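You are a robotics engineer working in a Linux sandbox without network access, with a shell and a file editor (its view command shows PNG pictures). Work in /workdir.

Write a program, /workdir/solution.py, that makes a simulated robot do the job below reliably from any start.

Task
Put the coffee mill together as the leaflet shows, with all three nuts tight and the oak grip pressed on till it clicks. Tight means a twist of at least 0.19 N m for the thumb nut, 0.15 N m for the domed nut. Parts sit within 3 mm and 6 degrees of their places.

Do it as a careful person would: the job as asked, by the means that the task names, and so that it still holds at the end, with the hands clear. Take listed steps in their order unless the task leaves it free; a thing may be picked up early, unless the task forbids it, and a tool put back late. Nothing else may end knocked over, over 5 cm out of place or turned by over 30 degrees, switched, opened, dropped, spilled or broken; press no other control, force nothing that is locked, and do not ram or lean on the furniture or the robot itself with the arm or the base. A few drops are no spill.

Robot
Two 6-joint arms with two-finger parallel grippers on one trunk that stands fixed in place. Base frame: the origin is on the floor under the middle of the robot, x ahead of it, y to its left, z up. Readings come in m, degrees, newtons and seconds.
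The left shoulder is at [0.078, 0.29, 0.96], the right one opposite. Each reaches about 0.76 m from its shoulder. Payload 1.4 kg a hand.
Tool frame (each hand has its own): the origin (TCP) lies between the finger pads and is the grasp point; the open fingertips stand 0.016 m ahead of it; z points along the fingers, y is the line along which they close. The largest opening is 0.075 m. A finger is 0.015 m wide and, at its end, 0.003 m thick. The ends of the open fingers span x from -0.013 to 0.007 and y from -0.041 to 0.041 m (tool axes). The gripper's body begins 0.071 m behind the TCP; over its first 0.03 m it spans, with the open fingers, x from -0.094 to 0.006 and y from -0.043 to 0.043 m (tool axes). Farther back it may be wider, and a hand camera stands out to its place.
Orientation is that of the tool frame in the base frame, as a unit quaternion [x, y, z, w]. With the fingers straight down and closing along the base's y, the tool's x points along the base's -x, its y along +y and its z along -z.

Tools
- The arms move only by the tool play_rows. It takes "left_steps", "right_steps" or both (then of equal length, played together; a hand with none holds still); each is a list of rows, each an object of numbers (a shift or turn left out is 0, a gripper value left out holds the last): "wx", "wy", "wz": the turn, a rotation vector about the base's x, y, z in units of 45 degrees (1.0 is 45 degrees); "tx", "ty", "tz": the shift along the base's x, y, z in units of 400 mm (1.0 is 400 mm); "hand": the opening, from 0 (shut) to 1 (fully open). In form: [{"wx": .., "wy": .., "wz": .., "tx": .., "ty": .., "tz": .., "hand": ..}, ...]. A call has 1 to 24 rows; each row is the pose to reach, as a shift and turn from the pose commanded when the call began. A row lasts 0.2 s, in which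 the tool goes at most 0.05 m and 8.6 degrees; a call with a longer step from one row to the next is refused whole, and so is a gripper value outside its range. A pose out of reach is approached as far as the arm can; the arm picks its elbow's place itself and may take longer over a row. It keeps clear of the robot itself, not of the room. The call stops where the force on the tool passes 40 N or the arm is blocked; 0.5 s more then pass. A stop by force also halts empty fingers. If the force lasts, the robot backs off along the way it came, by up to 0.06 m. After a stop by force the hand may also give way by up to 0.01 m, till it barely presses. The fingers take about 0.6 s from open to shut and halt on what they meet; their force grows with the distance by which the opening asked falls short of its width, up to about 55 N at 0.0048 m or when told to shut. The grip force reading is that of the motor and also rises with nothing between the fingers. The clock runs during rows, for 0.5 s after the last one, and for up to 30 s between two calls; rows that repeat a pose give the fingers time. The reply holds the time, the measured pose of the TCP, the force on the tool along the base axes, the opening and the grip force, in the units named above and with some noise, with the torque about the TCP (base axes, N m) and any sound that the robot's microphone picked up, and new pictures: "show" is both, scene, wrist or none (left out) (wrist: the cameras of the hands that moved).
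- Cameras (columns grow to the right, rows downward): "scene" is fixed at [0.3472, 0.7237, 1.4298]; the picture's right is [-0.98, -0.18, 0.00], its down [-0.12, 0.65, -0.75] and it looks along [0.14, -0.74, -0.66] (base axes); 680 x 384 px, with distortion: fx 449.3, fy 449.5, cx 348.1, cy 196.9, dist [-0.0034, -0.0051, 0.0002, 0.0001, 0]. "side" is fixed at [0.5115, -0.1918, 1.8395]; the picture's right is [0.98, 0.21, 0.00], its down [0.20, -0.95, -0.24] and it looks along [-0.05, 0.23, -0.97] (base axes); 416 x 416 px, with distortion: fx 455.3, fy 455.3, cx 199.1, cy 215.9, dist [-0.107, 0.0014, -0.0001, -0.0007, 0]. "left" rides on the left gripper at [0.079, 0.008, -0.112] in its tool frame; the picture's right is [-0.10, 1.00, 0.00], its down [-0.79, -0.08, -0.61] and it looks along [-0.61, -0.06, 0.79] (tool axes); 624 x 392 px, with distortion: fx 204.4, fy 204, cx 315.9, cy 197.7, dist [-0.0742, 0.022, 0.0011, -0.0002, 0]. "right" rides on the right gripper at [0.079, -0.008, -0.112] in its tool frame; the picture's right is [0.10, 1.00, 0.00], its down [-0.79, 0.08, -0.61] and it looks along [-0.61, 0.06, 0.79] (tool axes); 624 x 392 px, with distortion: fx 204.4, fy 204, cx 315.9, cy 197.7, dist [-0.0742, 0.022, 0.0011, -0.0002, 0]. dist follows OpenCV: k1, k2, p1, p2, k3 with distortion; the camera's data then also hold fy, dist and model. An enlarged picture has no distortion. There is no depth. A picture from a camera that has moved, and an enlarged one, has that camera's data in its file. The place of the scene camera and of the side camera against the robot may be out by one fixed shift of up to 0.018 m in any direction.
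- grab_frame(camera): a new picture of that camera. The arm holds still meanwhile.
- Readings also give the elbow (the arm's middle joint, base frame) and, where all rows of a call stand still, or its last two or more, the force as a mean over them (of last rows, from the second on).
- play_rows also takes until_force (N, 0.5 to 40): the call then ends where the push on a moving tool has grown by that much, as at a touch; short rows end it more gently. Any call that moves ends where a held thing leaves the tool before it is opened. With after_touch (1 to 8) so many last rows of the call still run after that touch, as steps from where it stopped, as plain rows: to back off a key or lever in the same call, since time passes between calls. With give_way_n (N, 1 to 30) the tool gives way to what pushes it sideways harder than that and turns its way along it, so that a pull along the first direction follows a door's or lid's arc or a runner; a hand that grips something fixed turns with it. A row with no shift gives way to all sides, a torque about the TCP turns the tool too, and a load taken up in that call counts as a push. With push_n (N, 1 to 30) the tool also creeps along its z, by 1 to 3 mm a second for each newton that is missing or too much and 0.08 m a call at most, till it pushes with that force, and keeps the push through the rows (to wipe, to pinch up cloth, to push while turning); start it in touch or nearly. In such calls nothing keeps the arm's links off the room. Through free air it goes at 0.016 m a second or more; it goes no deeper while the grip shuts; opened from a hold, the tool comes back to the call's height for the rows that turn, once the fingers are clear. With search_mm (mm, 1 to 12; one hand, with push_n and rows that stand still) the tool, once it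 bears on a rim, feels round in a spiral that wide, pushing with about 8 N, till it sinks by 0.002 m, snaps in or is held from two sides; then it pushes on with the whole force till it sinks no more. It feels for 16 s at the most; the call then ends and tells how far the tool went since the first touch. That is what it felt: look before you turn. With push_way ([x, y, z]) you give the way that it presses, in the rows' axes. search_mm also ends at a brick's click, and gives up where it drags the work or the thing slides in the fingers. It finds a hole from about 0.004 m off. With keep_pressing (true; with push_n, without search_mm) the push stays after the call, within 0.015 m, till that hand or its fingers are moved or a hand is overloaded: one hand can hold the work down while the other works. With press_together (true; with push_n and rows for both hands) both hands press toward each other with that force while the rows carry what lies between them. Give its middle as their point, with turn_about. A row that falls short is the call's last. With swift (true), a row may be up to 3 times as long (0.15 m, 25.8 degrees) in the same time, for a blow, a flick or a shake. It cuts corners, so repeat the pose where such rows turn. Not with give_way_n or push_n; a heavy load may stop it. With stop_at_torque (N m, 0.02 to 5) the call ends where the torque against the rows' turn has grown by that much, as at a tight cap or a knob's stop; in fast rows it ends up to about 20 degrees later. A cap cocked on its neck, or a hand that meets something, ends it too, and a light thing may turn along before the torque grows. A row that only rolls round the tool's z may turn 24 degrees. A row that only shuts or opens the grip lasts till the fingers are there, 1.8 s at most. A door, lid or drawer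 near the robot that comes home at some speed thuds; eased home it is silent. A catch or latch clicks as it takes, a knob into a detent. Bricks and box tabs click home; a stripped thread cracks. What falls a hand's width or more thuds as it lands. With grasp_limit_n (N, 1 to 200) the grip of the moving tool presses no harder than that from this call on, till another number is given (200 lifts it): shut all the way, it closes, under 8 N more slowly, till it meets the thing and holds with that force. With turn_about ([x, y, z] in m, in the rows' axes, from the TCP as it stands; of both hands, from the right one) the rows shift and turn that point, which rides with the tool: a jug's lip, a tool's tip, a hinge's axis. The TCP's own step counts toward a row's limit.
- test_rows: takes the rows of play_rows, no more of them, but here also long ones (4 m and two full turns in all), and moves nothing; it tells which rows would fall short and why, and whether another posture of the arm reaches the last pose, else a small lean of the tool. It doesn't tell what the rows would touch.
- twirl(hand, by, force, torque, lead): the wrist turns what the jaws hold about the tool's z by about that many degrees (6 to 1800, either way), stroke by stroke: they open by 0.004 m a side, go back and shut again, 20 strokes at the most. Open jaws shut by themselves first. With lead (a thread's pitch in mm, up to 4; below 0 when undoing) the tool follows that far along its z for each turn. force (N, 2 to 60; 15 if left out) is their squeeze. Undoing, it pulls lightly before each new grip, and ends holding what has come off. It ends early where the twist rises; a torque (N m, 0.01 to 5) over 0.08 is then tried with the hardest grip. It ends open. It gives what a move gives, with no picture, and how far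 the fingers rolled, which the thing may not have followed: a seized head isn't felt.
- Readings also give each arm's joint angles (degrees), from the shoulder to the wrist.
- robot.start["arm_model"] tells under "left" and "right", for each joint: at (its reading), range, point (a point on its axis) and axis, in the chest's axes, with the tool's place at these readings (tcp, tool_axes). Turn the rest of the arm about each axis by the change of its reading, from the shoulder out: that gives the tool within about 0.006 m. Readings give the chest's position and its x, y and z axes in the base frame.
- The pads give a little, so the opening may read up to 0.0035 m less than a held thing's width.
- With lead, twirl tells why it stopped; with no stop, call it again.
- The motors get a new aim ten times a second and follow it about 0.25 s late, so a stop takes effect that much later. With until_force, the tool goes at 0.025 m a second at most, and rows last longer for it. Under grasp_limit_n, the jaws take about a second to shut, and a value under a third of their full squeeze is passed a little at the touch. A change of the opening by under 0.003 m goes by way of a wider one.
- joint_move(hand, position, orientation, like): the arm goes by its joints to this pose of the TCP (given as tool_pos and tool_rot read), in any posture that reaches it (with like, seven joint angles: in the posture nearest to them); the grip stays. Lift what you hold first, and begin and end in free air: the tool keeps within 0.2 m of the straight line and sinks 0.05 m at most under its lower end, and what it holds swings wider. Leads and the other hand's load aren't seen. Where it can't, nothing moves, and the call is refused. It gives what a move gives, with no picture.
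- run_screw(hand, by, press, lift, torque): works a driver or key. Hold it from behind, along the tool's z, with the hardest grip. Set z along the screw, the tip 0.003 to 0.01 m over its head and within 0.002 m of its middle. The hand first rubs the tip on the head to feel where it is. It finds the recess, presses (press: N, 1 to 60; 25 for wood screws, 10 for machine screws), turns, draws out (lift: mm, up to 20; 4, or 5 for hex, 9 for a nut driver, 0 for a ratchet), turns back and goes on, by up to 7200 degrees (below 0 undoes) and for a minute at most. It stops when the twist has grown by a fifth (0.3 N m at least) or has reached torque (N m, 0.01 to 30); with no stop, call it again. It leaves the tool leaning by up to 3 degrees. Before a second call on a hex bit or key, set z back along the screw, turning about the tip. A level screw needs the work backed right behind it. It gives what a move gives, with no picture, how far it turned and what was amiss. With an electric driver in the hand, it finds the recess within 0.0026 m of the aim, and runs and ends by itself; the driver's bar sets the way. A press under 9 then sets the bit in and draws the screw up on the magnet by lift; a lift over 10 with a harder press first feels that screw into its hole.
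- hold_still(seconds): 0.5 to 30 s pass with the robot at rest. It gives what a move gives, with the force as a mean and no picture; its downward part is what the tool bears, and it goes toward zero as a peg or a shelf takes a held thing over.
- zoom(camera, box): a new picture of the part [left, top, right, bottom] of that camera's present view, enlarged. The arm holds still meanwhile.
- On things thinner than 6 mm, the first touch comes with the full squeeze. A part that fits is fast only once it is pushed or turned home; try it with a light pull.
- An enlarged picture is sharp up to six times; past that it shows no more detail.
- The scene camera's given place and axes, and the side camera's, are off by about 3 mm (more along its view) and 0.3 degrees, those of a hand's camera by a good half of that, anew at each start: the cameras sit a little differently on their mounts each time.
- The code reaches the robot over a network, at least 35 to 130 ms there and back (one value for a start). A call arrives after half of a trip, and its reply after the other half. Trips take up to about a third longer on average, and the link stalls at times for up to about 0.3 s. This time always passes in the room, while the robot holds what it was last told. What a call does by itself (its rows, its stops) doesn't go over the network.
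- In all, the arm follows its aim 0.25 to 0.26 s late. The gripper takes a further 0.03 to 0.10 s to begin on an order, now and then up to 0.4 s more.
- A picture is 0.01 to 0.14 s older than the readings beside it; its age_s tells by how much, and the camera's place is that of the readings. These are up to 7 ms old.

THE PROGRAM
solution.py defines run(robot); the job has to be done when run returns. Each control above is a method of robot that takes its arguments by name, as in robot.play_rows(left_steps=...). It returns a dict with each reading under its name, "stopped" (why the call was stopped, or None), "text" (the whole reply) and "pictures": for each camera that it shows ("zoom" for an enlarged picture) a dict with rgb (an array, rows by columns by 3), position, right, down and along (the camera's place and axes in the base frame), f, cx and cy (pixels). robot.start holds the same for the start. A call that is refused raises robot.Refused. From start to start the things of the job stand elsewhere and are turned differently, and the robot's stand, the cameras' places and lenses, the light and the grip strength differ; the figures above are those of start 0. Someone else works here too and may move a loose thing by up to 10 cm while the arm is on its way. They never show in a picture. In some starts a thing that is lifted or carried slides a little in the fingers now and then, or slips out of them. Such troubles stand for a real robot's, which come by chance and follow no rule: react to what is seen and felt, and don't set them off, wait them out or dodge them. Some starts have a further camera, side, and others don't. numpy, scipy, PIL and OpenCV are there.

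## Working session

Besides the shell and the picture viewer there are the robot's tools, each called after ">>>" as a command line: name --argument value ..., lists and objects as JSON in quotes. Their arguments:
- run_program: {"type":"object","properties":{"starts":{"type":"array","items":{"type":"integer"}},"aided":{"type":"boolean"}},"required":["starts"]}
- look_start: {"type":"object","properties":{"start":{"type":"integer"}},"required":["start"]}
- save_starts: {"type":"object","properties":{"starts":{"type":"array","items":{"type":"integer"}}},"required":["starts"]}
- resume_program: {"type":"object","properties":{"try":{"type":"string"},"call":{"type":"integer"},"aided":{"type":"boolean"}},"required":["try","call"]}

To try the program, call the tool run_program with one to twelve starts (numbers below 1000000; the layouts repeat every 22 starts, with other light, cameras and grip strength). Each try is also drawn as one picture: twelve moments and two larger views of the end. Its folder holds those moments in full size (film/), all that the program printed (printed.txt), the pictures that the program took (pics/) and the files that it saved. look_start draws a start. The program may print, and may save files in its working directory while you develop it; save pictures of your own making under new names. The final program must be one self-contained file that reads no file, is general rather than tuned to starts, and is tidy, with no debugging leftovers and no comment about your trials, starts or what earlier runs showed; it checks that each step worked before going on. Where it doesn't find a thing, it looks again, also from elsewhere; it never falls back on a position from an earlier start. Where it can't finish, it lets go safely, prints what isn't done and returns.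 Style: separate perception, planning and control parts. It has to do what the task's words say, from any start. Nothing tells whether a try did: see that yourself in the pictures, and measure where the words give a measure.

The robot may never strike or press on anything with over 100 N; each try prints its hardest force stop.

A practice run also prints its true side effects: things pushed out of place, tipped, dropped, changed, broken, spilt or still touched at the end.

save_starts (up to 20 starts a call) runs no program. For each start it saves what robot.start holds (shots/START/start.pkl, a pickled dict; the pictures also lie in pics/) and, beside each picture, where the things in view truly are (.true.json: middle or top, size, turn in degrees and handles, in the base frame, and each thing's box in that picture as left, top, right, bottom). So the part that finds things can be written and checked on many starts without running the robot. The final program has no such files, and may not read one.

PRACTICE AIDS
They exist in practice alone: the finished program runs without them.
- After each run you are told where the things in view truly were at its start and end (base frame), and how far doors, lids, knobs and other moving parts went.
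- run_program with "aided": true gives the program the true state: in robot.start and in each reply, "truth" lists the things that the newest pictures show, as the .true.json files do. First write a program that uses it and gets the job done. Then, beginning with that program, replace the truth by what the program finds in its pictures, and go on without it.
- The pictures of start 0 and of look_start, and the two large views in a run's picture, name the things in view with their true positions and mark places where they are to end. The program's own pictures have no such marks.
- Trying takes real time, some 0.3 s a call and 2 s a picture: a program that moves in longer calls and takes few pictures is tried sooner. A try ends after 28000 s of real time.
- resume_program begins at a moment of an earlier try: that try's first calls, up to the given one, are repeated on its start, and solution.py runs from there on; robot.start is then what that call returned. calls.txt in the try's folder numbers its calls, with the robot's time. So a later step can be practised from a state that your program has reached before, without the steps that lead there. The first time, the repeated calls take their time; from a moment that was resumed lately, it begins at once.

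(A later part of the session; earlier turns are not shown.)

```bash
cd /workdir; cat src/d_vision.py src/f_detect.py
```

```text
from c_parts import *


# ======================================================================================
# Perception: pictures and the fitting of shapes to them
# ======================================================================================

def camera_pose(picture):
    u, _, vt = np.linalg.svd(np.column_stack([picture["right"], picture["down"], picture["along"]]))
    return Pose(picture["position"], u @ vt)


class View:
    """A picture without distortion, the pose of its camera, and the bodies that ride with it."""

    def __init__(self, rgb, f, centre, pose, riders=()):
        self.rgb, self.f, self.centre, self.pose, self.riders = rgb, f, np.array(centre), pose, riders
        self.size = np.array(rgb.shape[1::-1])

    @classmethod
    def of(cls, picture, pose, riders=()):
        rgb, f, cx, cy = np.ascontiguousarray(picture["rgb"]), picture["f"], picture["cx"], picture["cy"]
        if np.any(picture.get("dist", 0)):
            K = np.array([[f, 0, cx], [0, picture.get("fy", f), cy], [0, 0, 1]])
            maps = cv2.initUndistortRectifyMap(K, np.array(picture["dist"], float), None,
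                                               np.array([[f, 0, cx], [0, f, cy], [0, 0, 1]]), rgb.shape[1::-1], cv2.CV_32FC1)
            rgb = cv2.remap(rgb, *maps, cv2.INTER_CUBIC, borderMode=cv2.BORDER_REPLICATE)
        return cls(rgb, f, (cx, cy), pose, riders)

    def move_to(self, pose):
        change = pose @ self.pose.inv()
        self.pose, self.riders = pose, [Body(body.shape, change @ body.pose) for body in self.riders]

    def shrunk(self, k):
        if k == 1:
            return self
        w, h = self.size // k
        rgb = cv2.resize(self.rgb[:h * k, :w * k], (w, h), interpolation=cv2.INTER_AREA)
        return View(rgb, self.f / k, (self.centre + 0.5) / k - 0.5, self.pose, self.riders)

    def project(self, points):
        c = self.pose.local(points)
        return c[..., :2] / np.maximum(c[..., 2:], 1e-3) * self.f + self.centre

    def rays(self, pixels):
        c = (np.asarray(pixels, float) - self.centre) / self.f
        return unit(np.concatenate([c, np.ones_like(c[..., :1])], -1)) @ self.pose.R.T

    def inside(self, pixels, margin=0):
        return ((pixels >= margin) & (pixels <= self.size - 1 - margin)).all(-1)

    def scale(self, point):
        """Pixels for a metre at that point."""
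        return self.f / max(self.pose.local(point)[2], 0.02)

    def flow(self, points):
        """How the pixels move as the points do."""
        c = self.pose.local(points)
        depth = np.maximum(c[:, 2], 1e-3)[:, None, None]
        return self.f / depth * (self.pose.R.T[:2] - c[:, :2, None] / depth * self.pose.R.T[2])

    def sees(self, points, bodies):
        seen = self.inside(self.project(points), 2)
        for body in [*self.riders, *bodies]:
            if seen.any():
                seen[seen] = ~body.shape.hides(body.pose.local(points[seen]), body.pose.local(self.pose.p))
        return seen

    def sample(self, pixels):
        pixels = pixels.astype(np.float32)
        return cv2.remap(self.rgb.astype(np.float32), pixels[..., 0], pixels[..., 1], cv2.INTER_CUBIC,
                         borderMode=cv2.BORDER_REPLICATE)


def edge_field(rgb):
    """The strength of the edges, levelled off, times the cosine and sine of twice their direction."""
    image = cv2.GaussianBlur(rgb.astype(np.float32), (0, 0), 0.7)
    gx, gy = cv2.Sobel(image, -1, 1, 0, scale=1 / 8), cv2.Sobel(image, -1, 0, 1, scale=1 / 8)
    add = np.ones((1, 3), np.float32)
    c, s = cv2.transform(gx * gx - gy * gy, add), cv2.transform(2 * gx * gy, add)
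    return np.dstack([c, s]) / (cv2.magnitude(c, s) + 60)[..., None]


def splat(pixels, values, size):
    """An image with the values spread at the pixels."""
    image = np.zeros((size[1] + 1, size[0] + 1, values.shape[1]), np.float32)
    low = np.floor(pixels).astype(int)
    for step in ((0, 0), (0, 1), (1, 0), (1, 1)):
        share = np.prod(1 - np.abs(pixels - low - step), axis=1)
        np.add.at(image, (low[:, 1] + step[1], low[:, 0] + step[0]), values * share[:, None])
    return image


class Outline:
    """The edge points of some bodies that a view shows."""

    def __init__(self, bodies, view, others=()):
        rows = []
        for body in bodies:
            edges = body.shape.contour(body.pose.local(view.pose.p))
            rows.append(np.c_[body.pose(edges[:, :3]), edges[:, 3:6] @ body.pose.R.T, edges[:, 6]])
        rows = np.concatenate(rows)
        rows = rows[view.sees(rows[:, :3], [*bodies, *others])]
        self.points, self.pixels, self.flow = rows[:, :3], view.project(rows[:, :3]), view.flow(rows[:, :3])
        along = np.einsum("nij,nj->ni", self.flow, rows[:, 3:6])
        length = np.linalg.norm(along, axis=1) / np.maximum(np.linalg.norm(self.flow, axis=(1, 2)), 1e-9)
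        self.weight = rows[:, 6] * np.clip(2 * length, 0, 1)
        self.tangent = unit(along)
        self.normal = self.tangent[:, ::-1] * [1, -1]

    def template(self):
        x, y = self.normal.T
        return np.c_[x * x - y * y, 2 * x * y] * (self.weight / self.weight.sum())[:, None]

    def jacobian(self, pivot):
        """How far each point moves across its edge with a shift, and a turn about the pivot."""
        across = np.einsum("ni,nij->nj", self.normal, self.flow)
        return np.c_[across, np.cross(self.points - pivot, across)]

    def peaks(self, view, reach):
        """Places and strengths of the edges that the picture shows across each point."""
        steps = np.arange(-reach - 1, reach + 1.1, 0.5)
        across = self.pixels[:, None] + steps[:, None] * self.normal[:, None]
        strips = view.sample(np.concatenate([across + k * self.tangent[:, None] for k in (-1.2, 0, 1.2)], 1))
        profile = strips.reshape(len(across), 3, len(steps), 3).mean(1)
        rise = np.linalg.norm(profile[:, 2:] - profile[:, :-2], axis=2)
        before, here, after = rise[:, :-2], rise[:, 1:-1], rise[:, 2:]
        peak = (here >= before) & (here > after)
        place = steps[2:-2] + 0.25 * (after - before) / np.maximum(2 * here - before - after, 1e-6)
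        return np.where(peak, place, 1e3), np.where(peak, here ** 2 / (here ** 2 + 8.0 ** 2), 0)


def spread(shift, turn, R=np.eye(3)):
    """Covariance of a pose from its errors along (mm) and about (degrees) the axes R."""
    cov = np.zeros((6, 6))
    cov[:3, :3] = R @ np.diag((np.ones(3) * shift * MM) ** 2) @ R.T
    cov[3:, 3:] = R @ np.diag((np.ones(3) * turn * DEG) ** 2) @ R.T
    return cov


class Fit:
    """The pose of a group of bodies, drawn from a first guess towards the edges in pictures.

    The quality is the share of the expected edges that were met."""

    def __init__(self, bodies, cov, others=()):
        self.guess = self.pose = bodies[0].pose
        self.members = [(body.shape, self.pose.inv() @ body.pose) for body in bodies]
        self.prior, self.cov, self.others = cov, cov, others
        self.quality = self.shown = 0.0

    @property
    def bodies(self):
        return [Body(shape, self.pose @ pose) for shape, pose in self.members]

    def slide(self, view):
        """Shift the outline over the picture to where it matches best."""
        outline = Outline(self.bodies, view, self.others)
        if outline.weight.sum() < 3:
            return self
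        flow = view.flow(outline.points.mean(0)[None])[0]
        cov = flow @ self.prior[:3, :3] @ flow.T
        reach = int(3 * np.sqrt(np.linalg.eigvalsh(cov)[-1])) + 2
        low = np.floor(outline.pixels.min(0)).astype(int)
        size = np.ceil(outline.pixels.max(0)).astype(int) - low + 1
        field = cv2.copyMakeBorder(edge_field(view.rgb), reach, reach + 2, reach, reach + 2, cv2.BORDER_CONSTANT)
        field = field[low[1]:low[1] + size[1] + 1 + 2 * reach, low[0]:low[0] + size[0] + 1 + 2 * reach]
        score = cv2.matchTemplate(field, splat(outline.pixels - low, outline.template(), size), cv2.TM_CCORR)
        shifts = np.dstack(np.meshgrid(*[np.arange(-reach, reach + 1)] * 2))
        score = score - 0.008 * np.einsum("yxi,ij,yxj->yx", shifts, np.linalg.inv(cov + np.eye(2)), shifts)
        best = shifts[np.unravel_index(score.argmax(), score.shape)]
        self.pose = self.pose.moved(self.prior[:3, :3] @ flow.T @ np.linalg.solve(cov, best))
        return self

    def refine(self, views, reach=4, rounds=2):
        stiffness = np.linalg.inv(self.prior)
        for slack in np.geomspace(reach / 2, 0.9, rounds):
            outlines = [(Outline(self.bodies, view, self.others), view) for view in views]
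            outlines = [(o, view) for o, view in outlines if o.weight.sum() > 2]
            if not outlines:
                self.quality = self.shown = 0.0
                return self
            J = np.concatenate([o.jacobian(self.pose.p) for o, _ in outlines])
            weight = np.concatenate([o.weight for o, _ in outlines])
            place, strength = (np.concatenate(x) for x in zip(*[o.peaks(view, reach) for o, view in outlines]))
            trust = weight / weight.sum() * min(weight.sum(), 40) / 0.3 ** 2
            gone, step, rows = self.guess.step_to(self.pose), np.zeros(6), np.arange(len(J))
            for width in np.geomspace(slack, max(slack / 2, 0.7), 5):
                pull = strength / (1 + ((place - (J @ step)[:, None]) / width) ** 2) ** 2
                chosen = pull.argmax(1)
                w = trust * pull[rows, chosen]
                H = J.T * w @ J + stiffness
                step = np.linalg.solve(H, J.T @ (w * place[rows, chosen]) - stiffness @ gone)
            met = (strength * np.exp(-0.5 * (place - (J @ step)[:, None]) ** 2)).max(1)
            self.pose, self.cov = self.pose.nudged(step), np.linalg.inv(H)
            self.quality, self.shown = float(met @ weight / weight.sum()), float(weight.sum())
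        return self

    def locate(self, view):
        """Search a coarse copy of the picture, then refine in ever finer ones."""
        first = self.bodies[0]
        k = int(np.clip(first.shape.radius * view.scale(first.centre) / 35, 1, 4))
        self.slide(view.shrunk(k))
        for level in sorted({k, max(k // 2, 1), 1}, reverse=True):
            self.refine([view.shrunk(level)])
        return self
from e_calib import *


# ======================================================================================
# Perception: the table and what stands on it
# ======================================================================================

class Grid:
    """Square cells over a part of the table: rows run along x, columns along y."""

    def __init__(self, low, high, cell):
        self.low, self.cell = np.array(low, float), cell
        self.shape = tuple(np.ceil((np.array(high) - low) / cell).astype(int))

    def index(self, points):
        cells = np.rint((points[..., :2] - self.low) / self.cell).astype(int)
        return np.clip(cells[..., 0], 0, self.shape[0] - 1), np.clip(cells[..., 1], 0, self.shape[1] - 1)

    def place(self, row, column):
        return self.low + self.cell * np.stack([row, column], -1)

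    def paint(self, image, points, value):
        """Raise the image to the value over the convex hull of the points."""
        cells = np.stack(self.index(points), -1)
        (a, b), (c, d) = cells.min(0), cells.max(0) + 1
        mask = np.zeros((c - a, d - b), np.uint8)
        cv2.fillConvexPoly(mask, cv2.convexHull((cells - [a, b])[:, ::-1].astype(np.int32)), 1)
        np.maximum(image[a:c, b:d], value, out=image[a:c, b:d], where=mask > 0)

    def rectify(self, view, image, height):
        """An image of the view as it lies on the level plane at that height; zero outside of it."""
        K = np.array([[view.f, 0, view.centre[0]], [0, view.f, view.centre[1]], [0, 0, 1]])
        H = K @ view.pose.R.T @ np.c_[[0, self.cell, 0], [self.cell, 0, 0], [*self.low, height] - view.pose.p]
        flat = cv2.warpPerspective(image, H, self.shape[::-1], flags=cv2.INTER_LINEAR | cv2.WARP_INVERSE_MAP)
        rows, columns = np.ogrid[:self.shape[0], :self.shape[1]]
        flat[H[2, 0] * columns + H[2, 1] * rows + H[2, 2] < 0.05] = 0
        return flat


FLOOR = Grid((0.0, -0.7), (1.0, 0.8), 2 * MM)


def disc(radius):
    return cv2.getStructuringElement(cv2.MORPH_ELLIPSE, (2 * radius + 1,) * 2)


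def tint(rgb):
    """Colour without brightness, and brightness, as logarithms."""
    r, g, b = np.moveaxis(np.log(np.asarray(rgb, np.float32) + 6), -1, 0)
    return np.stack([r - g, b - g, g], -1)


def table_top(views, things):
    """The cells of the floor grid on which the table's bare top shows, or a known thing stands."""
    seen, bare = np.zeros((2, *FLOOR.shape), np.float32)
    around = np.zeros(FLOOR.shape, np.uint8)
    FLOOR.paint(around, np.array([thing.pose.p for thing in things]), 1)
    flats = []
    for view in views:
        free = FLOOR.rectify(view, free_mask(view), TABLE) == 255
        flats.append((free, tint(FLOOR.rectify(view, cv2.blur(view.rgb, (3, 3)), TABLE)).astype(np.float16)))
    usual = np.median(np.concatenate([colour[free & (around > 0)][::7] for free, colour in flats]), axis=0)
    for free, colour in flats:
        seen += free
        bare += free & (np.abs(colour - usual) < [0.12, 0.12, 1.0]).all(-1)
    top = (bare > 0.3 * seen).astype(np.uint8)
    for thing in things:
        FLOOR.paint(top, thing.pose(thing.shape.corners), 1)
    return cv2.morphologyEx(cv2.morphologyEx(top, cv2.MORPH_CLOSE, disc(5)), cv2.MORPH_OPEN, disc(8)) > 0


def strange_heights(spots, things):
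    """The heights of the chest, and of whatever else the spots show above the table."""
    heights = np.full(FLOOR.shape, TABLE, np.float32)
    spots = spots[(spots[:, 2] > TABLE + 0.015) & (spots[:, 0] > 0.3) & (spots[:, :2] < [0.99, 0.79]).all(1)]
    for thing in things:
        corners, local = thing.shape.corners, thing.pose.local(spots)
        spots = spots[((local < corners.min(0) - 0.02) | (local > corners.max(0) + 0.02)).any(1)]
    for spot in spots:
        near = spots[np.linalg.norm(spots - spot, axis=1) < 0.04]
        if len(near) > 2:
            FLOOR.paint(heights, near, np.median(near[:, 2]))
    heights = cv2.dilate(heights, disc(4))
    FLOOR.paint(heights, np.array([(x, y) for x in (0, 0.165) for y in (-0.43, 0.43)]), 0.87)
    return heights


class Scene:
    """What is known of the table: its things, and which of them make up the mill so far."""

    def __init__(self, things, top, strange):
        self.things, self.top, self.strange = things, top, strange
        self.box = self.first(BOX)
        self.mill = [self.box]

    def first(self, kind):
        return next(thing for thing in self.things if thing.kind is kind)

    def loose(self, kind=None):
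        return [thing for thing in self.things if thing not in self.mill and kind in (None, thing.kind)]

    def without(self, *things):
        return [thing for thing in self.things if thing not in things]

    def move_mill(self, pose):
        change = pose @ self.box.pose.inv()
        for thing in self.mill:
            thing.pose = change @ thing.pose
```

```bash
cd /workdir; cat src/e_calib.py src/h_arm.py
```

```text
from d_vision import *


# ======================================================================================
# Perception: where the hands and their cameras truly are
# ======================================================================================

class Calibration:
    """The true poses of a tool and its camera, from the joint readings.

    Its values: shift and turn of the arm's foot, joint offsets, their sag under the hand's
    weight, and shift and turn of the camera on its mount."""

    FOOT, OFFSET, SAG, MOUNT = slice(0, 6), slice(6, 12), slice(12, 18), slice(18, 24)
    ERRORS = np.r_[[20 * MM] * 3, [3 * DEG] * 3, [3 * DEG] * 6, np.array([1e-3, 3, 3, 6, 6, 1e-3]) * DEG,
                   [1.7 * MM] * 3, [0.17 * DEG] * 3]

    def __init__(self, side, start):
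        self.arm = Kinematics(side, start)
        self.values = np.zeros(24)
        self.given_mount = self.arm.forward(self.arm.joints(start)).inv() @ camera_pose(start["pictures"][side])

    @property
    def mount(self):
        return self.given_mount.nudged(self.values[self.MOUNT])

    @property
    def foot(self):
        return Pose(self.arm.base).nudged(self.values[self.FOOT]) @ Pose(-self.arm.base)

    def bend(self, q):
        pose, points, axes = self.arm.chain(q)
        lever = pose([-0.04, 0, -0.1]) - points
        return self.values[self.OFFSET] + self.values[self.SAG] * (lever[:, 0] * axes[:, 1] - lever[:, 1] * axes[:, 0])

    def tool(self, q):
        return self.foot @ self.arm.forward(q + self.bend(q))

    def camera(self, q):
        return self.tool(q) @ self.mount

    def joints(self, pose):
        """The readings at which the tool truly has this pose, or None."""
        true = self.arm.inverse(self.foot.inv() @ pose)
        return None if true is None else true - self.bend(true - self.values[self.OFFSET])

    def sensitivity(self, q):
        """How the camera's pose changes with each value."""
        before, columns = self.camera(q), []
        for i in range(len(self.values)):
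            self.values[i] += 1e-5
            after = self.camera(q)
            self.values[i] -= 1e-5
            turn = after.R @ before.R.T
            columns.append([*(after.p - before.p), turn[2, 1], turn[0, 2], turn[1, 0]])
        return np.array(columns).T / 1e-5


def free_mask(view):
    """The pixels that the gripper leaves free."""
    mask = np.full(view.rgb.shape[:2], 255, np.uint8)
    for body in view.riders:
        for solid in body.shape.solids:
            corners = body.pose(solid)
            pixels = view.project(corners[view.pose.local(corners)[:, 2] > 0.01])
            if len(pixels) > 2:
                cv2.fillConvexPoly(mask, cv2.convexHull(np.clip(pixels, -4000, 4000).astype(np.int32)), 0)
    return cv2.erode(mask, np.ones((9, 9), np.uint8))


def feature_tracks(views):
    """Spots that several views share: for each sighting its view, its spot and its pixel."""
    sift, pixels, looks = cv2.SIFT_create(700, contrastThreshold=0.015), [], []
    for view in views:
        keys, look = sift.detectAndCompute(cv2.cvtColor(view.rgb, cv2.COLOR_RGB2GRAY), free_mask(view))
        pixels.append(np.array([key.pt for key in keys]).reshape(-1, 2) - 0.25)
        looks.append(unit(np.sqrt(look)) if keys else np.zeros((0, 128), np.float32))
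    first = np.cumsum([0] + [len(p) for p in pixels])
    links = [np.zeros((0, 2), int)]
    for i, j in combinations([k for k in range(len(views)) if len(pixels[k]) > 20], 2):
        apart = 1 - looks[i] @ looks[j].T
        two = np.partition(apart, 1, axis=1)
        b = apart.argmin(1)
        a = np.flatnonzero((two[:, 0] < 0.55 * two[:, 1]) & (apart.argmin(0)[b] == np.arange(len(b))))
        if len(a) < 14:
            continue
        rays = [(pixels[k][n] - views[k].centre) / views[k].f for k, n in ((i, a), (j, b[a]))]
        good = cv2.findEssentialMat(*rays, np.eye(3), cv2.RANSAC, 0.99, 1 / views[i].f, 60)[1]
        if good is not None and good.sum() >= 12:
            links.append(np.c_[first[i] + a, first[j] + b[a]][good[:, 0] > 0])
    links = np.concatenate(links)
    graph = sparse.coo_matrix((np.ones(len(links)), links.T), shape=(first[-1],) * 2)
    spot = sparse.csgraph.connected_components(graph, directed=False)[1]
    seen_in = np.repeat(np.arange(len(views)), np.diff(first))
    count = np.bincount(spot)
    distinct = np.bincount(np.unique(spot * len(views) + seen_in) // len(views))
    keep = ((count >= 3) & (count == distinct))[spot]
    return seen_in[keep], np.unique(spot[keep], return_inverse=True)[1], np.concatenate(pixels)[keep]


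def sum_by(index, values, count):
    total = np.zeros((count, *values.shape[1:]))
    np.add.at(total, index, values)
    return total


class Adjustment:
    """Adjusts the calibrations until the views agree on the spots and things they share.

    Each shot is (calibration, joints, views), its views taken from one pose. The spots that
    the pictures share end up as places; each shot may be off by a little play of its own."""

    PLAY = np.repeat([0.6 * MM, 0.2 * DEG], 3)

    def __init__(self, shots):
        self.shots, self.views = shots, [views[0] for _, _, views in shots]
        self.arms = list(dict.fromkeys(calibration for calibration, _, _ in shots))
        self.seen_in, self.spot, pixels = feature_tracks(self.views)
        if len(pixels) < 100:
            raise Trouble("the pictures share too few spots to calibrate the arms")
        self.count, self.play = self.spot.max() + 1, np.zeros((len(shots), 6))
        self.f = np.array([view.f for view in self.views])[self.seen_in, None]
        self.seen = (pixels - np.array([view.centre for view in self.views])[self.seen_in]) / self.f
        R, eye = self.cameras()
        rays = np.einsum("nij,nj->ni", R, unit(np.c_[self.seen, np.ones(len(pixels))]))
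        across = np.eye(3) - rays[:, :, None] * rays[:, None]
        self.places = np.linalg.solve(
            sum_by(self.spot, across + 0.01 * np.eye(3), self.count),
            sum_by(self.spot, across @ eye[..., None] + 0.01 * (eye + 0.5 * rays)[..., None], self.count))[..., 0]
        for turn, slack in enumerate(np.r_[np.geomspace(20, 0.5, 22), [0.5] * 4]):
            if turn < 4 or turn % 4 == 0:
                self.linearise()
            self.step(slack)

    def cameras(self):
        return (np.array([getattr(view.pose, part) for view in self.views])[self.seen_in] for part in "Rp")

    def linearise(self):
        n, size = len(self.shots), len(Calibration.ERRORS)
        self.M = np.c_[np.zeros((6 * n, size * len(self.arms))), np.eye(6 * n)]
        for i, (calibration, q, _) in enumerate(self.shots):
            self.M[6 * i:6 * i + 6, size * self.arms.index(calibration):][:, :size] = calibration.sensitivity(q)

    def eliminate(self, seen_in, item, A, B, r):
        """Normal equations of the views alone, from rows A (item), B (view) and misses r;
        and the items' steps as a function of the views' step."""
        n, count = len(self.shots), item.max() + 1
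        At, Bt = A.transpose(0, 2, 1), B.transpose(0, 2, 1)
        loose = np.linalg.inv(sum_by(item, At @ A, count) + 300 * np.eye(3))
        tie = sum_by(item * n + seen_in, Bt @ A, count * n).reshape(count, 6 * n, 3)
        pull, eased = sum_by(item, At @ r, count), tie @ loose
        H = block_diag(*sum_by(seen_in, Bt @ B, n)) - np.tensordot(eased, tie, ((0, 2), (0, 2)))
        g = sum_by(seen_in, Bt @ r, n).ravel() - (eased @ pull).sum(0)[:, 0]
        return H, g, loose, lambda step: (loose @ (pull - tie.transpose(0, 2, 1) @ step[:, None]))[..., 0]

    def step(self, slack, more_H=0, more_g=0):
        R, eye = self.cameras()
        offset = self.places[self.spot] - eye
        c = np.einsum("nji,nj->ni", R, offset)
        depth, axes = np.maximum(c[:, 2:], 0.03), R.transpose(0, 2, 1)
        miss = (self.seen - c[:, :2] / depth) * self.f
        w = 1 / (0.5 * np.sqrt(1 + (miss ** 2).sum(1, keepdims=True) / slack ** 2))
        A = (self.f * w / depth)[..., None] * (axes[:, :2] - (c[:, :2] / depth)[..., None] * axes[:, 2:])
        B = np.concatenate([-A, np.cross(A, offset[:, None])], 2)
        H, g, loose, follow = self.eliminate(self.seen_in, self.spot, A, B, (miss * w)[..., None])
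        for i, (calibration, q, views) in enumerate(self.shots):
            tip = views[0].pose(calibration.mount.inv().p)
            J = carry(tip - views[0].pose.p)[:3] / (10 * MM)
            H[6 * i:6 * i + 6, 6 * i:6 * i + 6] += J.T @ J
            g[6 * i:6 * i + 6] += J.T @ (calibration.arm.forward(q).p - tip) / (10 * MM)
        stiffness = np.r_[np.tile(Calibration.ERRORS, len(self.arms)), np.tile(self.PLAY, len(self.shots))] ** -2
        values = np.concatenate([calibration.values for calibration in self.arms] + [self.play.ravel()])
        step = np.linalg.solve(self.M.T @ (H + more_H) @ self.M + np.diag(stiffness), self.M.T @ (g + more_g) - stiffness * values)
        self.places += follow(self.M @ step)
        self.play += step[-self.play.size:].reshape(-1, 6)
        for calibration, change in zip(self.arms, step[:-self.play.size].reshape(len(self.arms), -1)):
            calibration.values += change
        for (calibration, q, views), play in zip(self.shots, self.play):
            for view in views:
                view.move_to(calibration.camera(q).nudged(play))
        worst = np.zeros(self.count)
        np.maximum.at(worst, self.spot, np.linalg.norm(miss, axis=1))
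        self.sure = (worst < 1.0) & (np.trace(loose, axis1=1, axis2=2) < (4 * MM) ** 2)
        return self.M @ step

    def level(self, things, others):
        """Bring in things that rest on the table: they fix its plane. Adjusts their places too."""
        sightings = []
        for i, (_, _, views) in enumerate(self.shots):
            for k, thing in enumerate(things):
                view = max(views, key=lambda v: v.f * v.inside(v.project(thing.pose(thing.shape.corners[::7]))).all())
                if view.inside(view.project(thing.centre), 10) and thing.shape.radius * view.scale(thing.centre) > 9:
                    fit = Fit([thing], spread(4, 1.5), [body for body in [*things, *others] if body is not thing]).locate(view)
                    if fit.quality > 0.55 and fit.shown > 25:
                        sightings.append((i, k, view.pose.inv() @ fit.pose, fit))
        seen_in, item = np.array([s[:2] for s in sightings]).reshape(-1, 2).T
        if len(set(item)) < 3:
            raise Trouble("too few parts are in sight to find the table")
        for slack in (30, 10, 5, 3, 3, 3):
            A, B, r = [], [], []
            for i, k, seen, fit in sightings:
                camera, pose = self.views[i].pose, things[k].pose
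                root = np.linalg.cholesky(np.linalg.inv(fit.cov + spread(0.15, 0.05))).T
                miss = root @ pose.step_to(camera @ seen)
                w = 1 / np.sqrt(1 + (miss @ miss) / slack ** 2)
                A.append(w * root[:, [0, 1, 5]])
                B.append(-w * root @ carry(pose.p - camera.p))
                r.append(w * miss[:, None])
            H, g, _, follow = self.eliminate(seen_in, item, np.array(A), np.array(B), np.array(r))
            for thing, (x, y, yaw) in zip(things, follow(self.step(0.5, H, g))):
                thing.pose = thing.pose.nudged([x, y, 0, 0, 0, yaw])
        self.debug = np.bincount(seen_in), np.bincount(item), np.median([norm(x) for x in r])
from g_plan import *


# ======================================================================================
# Control: one arm
# ======================================================================================

def paces(step, pace):
    """How many rows a shift and turn take."""
    return int(max(norm(step[:3]), norm(step[3:]) / (170 * DEG)) / pace) + 1


class Arm:
    """Moves an arm and takes its pictures.

    The joints trail their aims by their friction, so each aim leads its goal in the way of travel."""

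    FRICTION = np.array([0.23, 0.65, 0.35, 0.15, 0.22, 0.22]) * DEG
    WIDEST = 0.075

    def __init__(self, robot, side):
        self.robot, self.side = robot, side
        self.calibration = Calibration(side, robot.start)
        self.model = self.calibration.arm
        self.lens = robot.start["pictures"][side]
        self.read(robot.start)
        self.goal = self.aim = self.q

    def read(self, reply):
        self.reply = reply
        self.q = self.model.joints(reply)
        self.opening = reply[self.side + "_opening"]
        self.force = np.array(reply[self.side + "_force"])

    @property
    def tool(self):
        return self.calibration.tool(self.q)

    @property
    def wanted(self):
        return self.calibration.tool(self.goal)

    def between(self, a, b, pace):
        """Joint angles from a to b, in steps no longer than the pace."""
        n = max(paces(self.model.jacobian(q) @ (b - a), pace) for q in (a, (a + b) / 2, b))
        return [a + (b - a) * k / n for k in range(1, n + 1)]

    def play(self, path, opening=None, pace=0.045, rest=1, touching=False, **options):
        """Run through a list of joint goals. Returns why the robot stopped early, or None."""
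        moving = np.ptp([self.goal, *path], axis=0) > 0.04 * DEG
        longest = 0.144 if options.get("swift") else 0.048
        aims, lead = [self.aim], np.zeros(6)
        for goal in path or [self.goal]:
            lead = np.sign(goal - self.goal) * self.FRICTION * moving
            if len(aims) == 1 and pace < 0.02:
                aims += self.between(self.aim, self.goal + lead, longest)
            for q in self.between(self.goal, goal, pace):
                aims += self.between(aims[-1], q + lead, longest)
            self.goal = goal
        aims = aims[1:] + aims[-1:] * rest
        for first in range(0, len(aims), 24):
            origin, rows = self.model.forward(self.aim), []
            for self.aim in aims[first:first + 24]:
                step = origin.step_to(self.model.forward(self.aim)) / np.repeat([0.4, 45 * DEG], 3)
                rows.append(dict(zip(("tx", "ty", "tz", "wx", "wy", "wz"), step.tolist())))
                if opening is not None:
                    rows[-1]["hand"] = float(np.clip(opening / self.WIDEST, 0, 1))
            self.read(self.robot.play_rows(**{self.side + "_steps": rows}, **options))
            if self.reply["stopped"]:
                self.lose_aim()
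                return self.reply["stopped"]
        if not touching:
            miss = self.q - self.goal
            self.aim = self.aim + np.where(np.abs(miss) > self.FRICTION, miss, 0.5 * miss * moving)
            self.goal = self.q
        return None

    def lose_aim(self):
        self.goal = self.aim = self.q

    def line(self, *poses, pace=0.04, **options):
        """Carry the tool along straight lines."""
        path, here = [], self.wanted
        for pose in poses:
            step = here.step_to(pose)
            n = paces(step, pace)
            path += [self.calibration.joints(here.nudged(step * k / n)) for k in range(1, n + 1)]
            here = pose
        if any(q is None for q in path):
            raise Trouble("the arm does not reach")
        return self.play(path, pace=1.1 * pace, **options)

    def nudge(self, point, shift, **options):
        """Move a point near the tool sideways by a little, with the wrist, whose friction is least."""
        J = (carry(point - self.tool.p) @ self.model.jacobian(self.q))[:2, 3:5]
        step = np.linalg.solve(J.T @ J + 1e-4 * np.eye(2), J.T @ shift[:2])
        return self.play([self.goal + np.r_[0, 0, 0, step, 0]], **options)

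    def grip(self, opening, force=200, touching=True):
        return self.play([], opening, touching=touching, grasp_limit_n=force)

    def view(self, picture):
        return View.of(picture, self.calibration.camera(self.q), gripper(self.tool, self.opening))

    def look(self, points=None, most=6.0):
        """A picture, enlarged to the points if there are any."""
        if points is None:
            reply = self.robot.grab_frame(camera=self.side)
            return self.view(reply["pictures"][self.side])
        size = np.array(self.lens["rgb"].shape[1::-1])
        c = self.calibration.camera(self.q).local(points)
        c = np.clip(c[:, :2] / np.maximum(c[:, 2:], 0.02), -1.6, 1.6)
        square = (c ** 2).sum(1, keepdims=True)
        k1, k2 = self.lens["dist"][:2]
        pixels = np.clip(c * (1 + k1 * square + k2 * square ** 2) * self.lens["f"] + [self.lens["cx"], self.lens["cy"]], 0, size)
        box = size * np.clip((np.ptp(pixels, axis=0) / size).max(), 1 / most, 1)
        corner = np.clip((pixels.min(0) + pixels.max(0) - box) / 2, 0, size - box)
        reply = self.robot.zoom(camera=self.side, box=[int(x) for x in (*corner, *(corner + box))])
        return self.view(reply["pictures"]["zoom"])
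```

```bash
cd /workdir; cat src/g_plan.py
```

```text
from f_detect import *


# ======================================================================================
# Planning
# ======================================================================================

SPARE = 12 * MM
NEVER = np.inf


@cache
def hand_skin(opening_mm):
    parts = [*gripper(Pose(), opening_mm * MM), Body(CAMERA, Pose())]
    return np.concatenate([body.pose(body.shape.skin) for body in parts])


class Relief:
    """How high things stand over each cell of the table, widened by a tight and by a loose margin."""

    def __init__(self, scene, bodies):
        self.heights = scene.strange.copy()
        for body in bodies:
            for solid in body.shape.solids:
                corners = body.pose(solid)
                FLOOR.paint(self.heights, corners, corners[:, 2].max())
        self.tight, self.loose = cv2.dilate(self.heights, disc(1)), cv2.dilate(self.heights, disc(5))

    def room(self, points):
        """The least height of the points above the tight relief, and above what the loose one adds to the table."""
        cells = FLOOR.index(points)
        loose = self.loose[cells]
        return (points[:, 2] - self.tight[cells]).min(), np.where(loose > TABLE + MM, points[:, 2] - loose, 1).min()


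def limbs(arm, q):
    """Points along the underside of the forearm and the wrist."""
    _, points, axes = arm.model.chain(q + arm.calibration.bend(q))
    line = np.concatenate([np.linspace(points[2], points[3], 16), np.linspace(points[3], points[4], 6)])
    return arm.calibration.foot(np.concatenate([line + k * axes[2] - 0.045 * UP for k in (-0.035, -0.012, 0.012, 0.035)]))


def posture(arm, tool):
    """The joints for a tool pose and the cost of that posture."""
    q = arm.calibration.joints(tool)
    if q is None:
        return None, NEVER
    margin = np.minimum(q - arm.model.low, arm.model.high - q).min() / DEG
    if margin < 2.5 or q[2] < 19 * DEG:
        return None, NEVER
    return q, 0.4 * np.exp(-margin / 4) + max(0.0, 1 - q[2] / (55 * DEG)) ** 2 * 4 + 0.03 * q[5] ** 2


def rate(arm, tool, opening, relief, shifts=()):
    """The cost of having the hand at a pose, from which it must also reach by the shifts."""
    q, cost = posture(arm, tool)
    for shift in shifts:
        if cost < NEVER:
            cost += 0.5 * posture(arm, tool.moved(shift))[1]
    if cost == NEVER:
        return NEVER
    tight, loose = relief.room(np.r_[tool(hand_skin(round(opening / MM))), limbs(arm, q)])
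    return NEVER if tight < MM else cost + 0.8 * np.clip(1 - loose / (8 * MM), 0, 1)


def standoff(body, tool):
    """The shift back along the fingers that takes them clear above a body."""
    rise = body.pose(body.shape.corners)[:, 2].max() - tool([0, 0, 0.017])[2] + 0.018
    return -tool.R[:, 2] * np.clip(rise / max(-tool.R[2, 2], 0.5), 0.04, 0.1)


def lifted(arm, q, level, skin):
    """Joints on the way from q until the skin lies above the level: straight up, then back from the shoulder."""
    path, tool = [q], arm.calibration.tool(q)
    straight = True
    while arm.calibration.tool(path[-1])(skin)[:, 2].min() < level and len(path) < 30:
        higher = posture(arm, tool.moved(UP * 0.015 * len(path)))[0] if straight else None
        straight = higher is not None
        path.append(higher if straight else path[-1] - [0, 2.5 * DEG, 0, 0, 0, 0])
    return path


def route(arm, goal, opening, relief, load=None):
    """Joints on a low way that takes the hand, and the load's points in its frame, clear over everything."""
    skin = hand_skin(round(opening / MM))
    skin = skin if load is None else np.r_[skin, load]
    for level in TABLE + np.arange(0.03, 0.34, 0.03):
        up, down = lifted(arm, arm.q, level, skin), lifted(arm, goal, level, skin)
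        across = arm.between(up[-1], down[-1], 0.012)
        for i, q in enumerate(across):
            tight, loose = relief.room(np.r_[arm.calibration.tool(q)(skin), limbs(arm, q)])
            if min(tight, loose) < (0.014 if 0 < i < len(across) - 2 else 0.006):
                break
        else:
            return up[:0:-2][::-1] + down[:0:-2] + [goal]
    raise Trouble("the arm finds no free way")


class Move:
    """An arm takes a thing by a grasp at one of its like poses and brings it to an end pose."""

    def __init__(self, cost=NEVER, arm=None, thing=None, grasp=None, start=None, end=None):
        self.cost, self.arm, self.thing, self.grasp, self.start, self.end = cost, arm, thing, grasp, start, end


def cheapest(moves):
    return min(moves, key=lambda move: move.cost, default=Move())


class Planner:
    """Chooses arms, grasps and places."""

    DRAWER_OUT, DRAWER_IN = Pose([0, -0.184, 0.012]), Pose([0, -0.102, 0.012])

    def __init__(self, scene, arms):
        self.scene, self.arms = scene, arms
        self.shunned = []

    def relief(self, *left_out):
        return Relief(self.scene, self.scene.without(*left_out))

    def taking(self, arm, thing, grasp, pose, relief):
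        """The best of the like poses at which to take or leave a thing that stands at the pose."""
        moves = []
        for like in thing.kind.alike(pose):
            tool = like @ grasp.tool
            if tool.R[2, 2] < -0.4 and abs(tool.R[2, 1]) < 0.55:
                shifts = standoff(Body(thing.shape, pose), tool), 0.03 * UP
                cost = rate(arm, tool, grasp.width + SPARE, relief, shifts) + 1.2 * (1 + tool.R[2, 2])
                cost += sum(a is arm and norm(tool.step_to(t) / np.repeat([0.02, 0.3], 3)) < 1 for a, t in self.shunned)
                moves.append(Move(cost + grasp.cost, arm, thing, grasp, like))
        return cheapest(moves)

    def seating(self, arm, grasp, seat, relief, box):
        """The best of the like poses at which to leave a part in its seat."""
        if seat.kind is DRAWER:
            tool = box @ self.DRAWER_IN @ grasp.tool
            out = box.R @ (self.DRAWER_OUT.p - self.DRAWER_IN.p)
            cost = rate(arm, tool, grasp.width + 8 * MM, relief, [-0.05 * tool.R[:, 2], out + 0.03 * UP])
            if cost < NEVER:
                cost += rate(arm, tool.moved(out), grasp.width, relief) / 2 + 3 * (1 + tool.R[2, 2])
            return Move(cost, arm, grasp=grasp, end=box @ self.DRAWER_IN)
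        moves = []
        for like in seat.kind.alike(box @ seat.pose):
            tool = like @ grasp.tool
            rise = (seat.over + 0.014 - seat.pose.p[2]) * UP
            cost = rate(arm, tool, grasp.width + 8 * MM, relief, [rise, standoff(Body(seat.kind.shape, like), tool)])
            moves.append(Move(2 * cost + 3 * (1 + tool.R[2, 2]), arm, grasp=grasp, end=like))
        return cheapest(moves)

    def seatings(self, seat, relief, box=None):
        moves = [self.seating(arm, grasp, seat, relief, box or self.scene.box.pose)
                 for arm in self.arms for grasp in seat.kind.grasps]
        return sorted((move for move in moves if move.cost < NEVER), key=lambda move: move.cost)

    def direct(self, thing, pose, seatings, relief):
        """The best move that brings a thing from the pose into its seat without putting it down."""
        best = Move()
        for seating in seatings:
            if seating.cost >= best.cost:
                break
            move = self.taking(seating.arm, thing, seating.grasp, pose, relief)
            move.cost, move.end = move.cost + seating.cost, seating.end
            best = cheapest([best, move])
        return best

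    def spots(self, thing, relief, reserved, toward):
        """Free places on the table for a thing, the handiest first."""
        free = self.scene.top & (relief.heights < TABLE + MM) & (reserved == 0)
        space = cv2.distanceTransform(free.astype(np.uint8), cv2.DIST_L2, 5) * FLOOR.cell
        edge = cv2.distanceTransform(self.scene.top.astype(np.uint8), cv2.DIST_L2, 5) * FLOOR.cell
        half = np.ptp(thing.shape.corners, axis=0)[:2] / 2
        rows, columns = np.mgrid[:FLOOR.shape[0]:8, :FLOOR.shape[1]:8].reshape(2, -1)
        places, gap = FLOOR.place(rows, columns), space[rows, columns] - half.min()
        away = np.linalg.norm(places - toward.model.base[:2], axis=1)
        liking = (np.abs(away - 0.36) / 0.1 + np.linalg.norm(places - thing.pose.p[:2], axis=1) / 0.25
                  + np.exp(-(gap - half.max() + half.min()) / 0.03) + 2 * np.exp(-(edge[rows, columns] - half.min()) / 0.03))
        chosen = []
        for i in np.argsort(liking):
            if gap[i] < 0.012 or any(norm(places[i] - other) < 0.04 for other in chosen):
                continue
            chosen.append(places[i])
            poses = [upright([*places[i], TABLE], yaw) @ Pose(-thing.shape.centre * [1, 1, 0])
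                     for yaw in np.arange(0, 2 * np.pi / thing.kind.turns - 1e-6, np.pi / 6)]
            yield [pose for pose in poses if space[FLOOR.index(pose(thing.shape.skin))].min() > 0.01]

    def staging(self, thing, seatings, toward, reserved, relief):
        """The best move that puts a thing down elsewhere, counting the cost of seating it from there."""
        takings = [self.taking(arm, thing, grasp, thing.pose, relief) for arm in self.arms for grasp in thing.kind.grasps]
        takings = sorted((move for move in takings if move.cost < NEVER), key=lambda move: move.cost)
        best, tried = Move(), 0
        for poses in islice(self.spots(thing, relief, reserved, toward), 60 * bool(takings)):
            for pose in poses:
                first = Move()
                for taking in takings:
                    if taking.cost < first.cost:
                        leaving = self.taking(taking.arm, thing, taking.grasp, pose, relief)
                        first = cheapest([first, Move(taking.cost + leaving.cost, taking.arm, thing, taking.grasp, taking.start, leaving.start)])
                if first.cost < best.cost:
                    onward = self.direct(thing, pose, seatings[:12], relief).cost
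                    first.cost += min(onward, 8 + 10 * norm(pose.p[:2] - toward.model.base[:2]))
                    best = cheapest([best, first])
            tried += best.cost < NEVER
            if tried > (3 if best.cost < 8 else 12):
                break
        return best

    def next_move(self, seat, reserved):
        """The move that brings a part nearer to this seat, and whether it ends there."""
        things = self.scene.loose(seat.kind)
        seatings = self.seatings(seat, self.relief(*things))
        if not seatings:
            raise Trouble(f"no arm reaches the place of the {seat.kind.name}")
        reliefs = [self.relief(thing) for thing in things]
        move = cheapest(self.direct(thing, thing.pose, seatings, relief) for thing, relief in zip(things, reliefs))
        if move.cost > seatings[0].cost + 2.5:
            other = cheapest(self.staging(thing, seatings, seatings[0].arm, reserved, relief) for thing, relief in zip(things, reliefs))
            if other.cost + 1.5 < move.cost:
                return other, False
        return move, True

    def pushing(self, box, relief):
        """The best way to push the drawer home with shut fingers."""
        home = box @ SEATS[0].pose
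        out = box.R @ [0, -0.05, 0]
        return cheapest(Move(rate(arm, home @ push.tool, 0, relief, [out, out + 0.05 * UP]) + 2 * (1 + push.tool.R[2, 2]), arm, grasp=push)
                        for arm in self.arms for push in DRAWER_PUSHES)

    def stroke(self, nut, relief):
        """The arm and the widest range of azimuths through which it can turn a nut at this pose."""
        best = None, []
        for arm in self.arms:
            outward = np.arctan2(*(nut.p - arm.model.base)[1::-1])
            run = []
            for azimuth in outward + np.arange(100, -101, -10) * DEG:
                tool = Pose(nut([0, 0, 0.019]), tool_turn(azimuth))
                run = run + [azimuth] if rate(arm, tool, 0.034, relief, [0.012 * UP]) < 3 else []
                if len(run) > len(best[1]):
                    best = arm, run
        return best

    def dragging(self, goal):
        """The best grasp by which to slide the box to the goal."""
        box, moves = self.scene.box, []
        bare = Relief(self.scene, [thing for thing in self.scene.things if thing.kind in (RACK, SPINDLE)])
        relief = Relief(self.scene, self.scene.loose() + [Body(STUD_PAIR, box.pose)])
        step = box.pose.step_to(goal)
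        for arm in self.arms:
            for grasp in BOX.grasps:
                move = self.taking(arm, box, grasp, box.pose, relief)
                for share in (0.25, 0.5, 0.75, 1.0):
                    if move.cost < NEVER:
                        tool = box.pose.nudged(step * share) @ grasp.tool
                        move.cost += rate(arm, tool, grasp.width + SPARE, bare, [-0.04 * tool.R[:, 2]]) / 4
                move.end = goal
                moves.append(move)
        return cheapest(moves)

    def swept(self, goal, grid=FLOOR):
        """The cells that the box passes on its way to the goal, and those that its drawer then needs."""
        cells, start = np.zeros(grid.shape, np.uint8), self.scene.box.pose
        step = start.step_to(goal)
        margin = 0.079 + 0.012 * (norm(step) > 0.01)
        for share in np.linspace(0, 1, 2 + int(abs(step[5]) / 0.2 + norm(step[:3]) / 0.03)):
            grid.paint(cells, start.nudged(step * share)([(x, y, 0) for x in (-margin, margin) for y in (-margin, margin)]), 2)
        grid.paint(cells, goal([(x, y, 0) for x in (-0.062, 0.062) for y in (-0.225, 0)]), 1)
        return cells

    def in_the_way(self, cells, grid=FLOOR):
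        return [thing for thing in self.scene.loose() if cells[grid.index(thing.pose(thing.shape.skin[::3]))].any()]

    def workable(self, goal):
        """The cost of fitting the drawer and turning the nuts with the box at the goal."""
        fixed = [thing for thing in self.scene.loose() if thing.kind is RACK] + [Body(BOX.shape, goal)]
        relief = Relief(self.scene, fixed)
        cost = cheapest(self.seatings(SEATS[0], relief, goal)).cost + self.pushing(goal, relief).cost
        if cost < NEVER:
            relief = Relief(self.scene, fixed + [Body(SPINDLE.shape, goal @ SEATS[2].pose)])
            for seat in SEATS:
                if seat.kind in (NUT, DOME):
                    span = len(self.stroke(goal @ seat.pose, relief)[1])
                    cost += NEVER if span < 11 else (21 - span) / 15
        return cost

    def work_place(self):
        """The move that slides the box to where the arms can work on it, past as few parts as may be."""
        scene, start = self.scene, self.scene.box.pose
        coarse = Grid(FLOOR.low, FLOOR.place(*FLOOR.shape), 4 * FLOOR.cell)
        held = cv2.dilate(Relief(scene, scene.loose(RACK)).heights, disc(2))[::4, ::4] > TABLE + MM
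        off = ~scene.top[::4, ::4]
        bases = np.array([arm.model.base[:2] for arm in self.arms])
        places = [start.p[:2]] + [(x, y) for x in np.arange(0.26, 0.47, 0.02) for y in np.arange(-0.36, 0.37, 0.03)]
        options = []
        for place in places:
            near, far = np.sort(np.linalg.norm(bases - place, axis=1))
            if 0.29 < near < 0.4 and far < 0.68:
                for turn in np.arange(-180, 180, 15) * DEG:
                    goal = upright([*place, TABLE], start.yaw + turn)
                    cells = self.swept(goal, coarse)
                    foot = coarse.index(goal([(x, y, 0) for x in (-0.07, 0, 0.07) for y in (-0.07, 0, 0.07)]))
                    if not off[foot].any() and not held[cells > 0].any() and off[cells == 2].mean() < 0.12:
                        cost = (0.5 * len(self.in_the_way(cells, coarse)) + 0.5 * abs(turn) + 3 * norm(goal.p - start.p)
                                + 6 * max(0.0, far - 0.5) + 12 * max(0.0, near - 0.36))
                        options.append((cost, goal))
        best, found = Move(), 0
        for cost, goal in sorted(options, key=lambda option: option[0]):
            if cost + 1 > best.cost or found > 8:
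                break
            cost += self.workable(goal)
            if cost < best.cost:
                move = self.dragging(goal) if norm(start.step_to(goal)) > 0.01 else Move(-0.5, end=goal)
                move.cost += cost
                best, found = cheapest([best, move]), found + (move.cost < NEVER)
        return best
```

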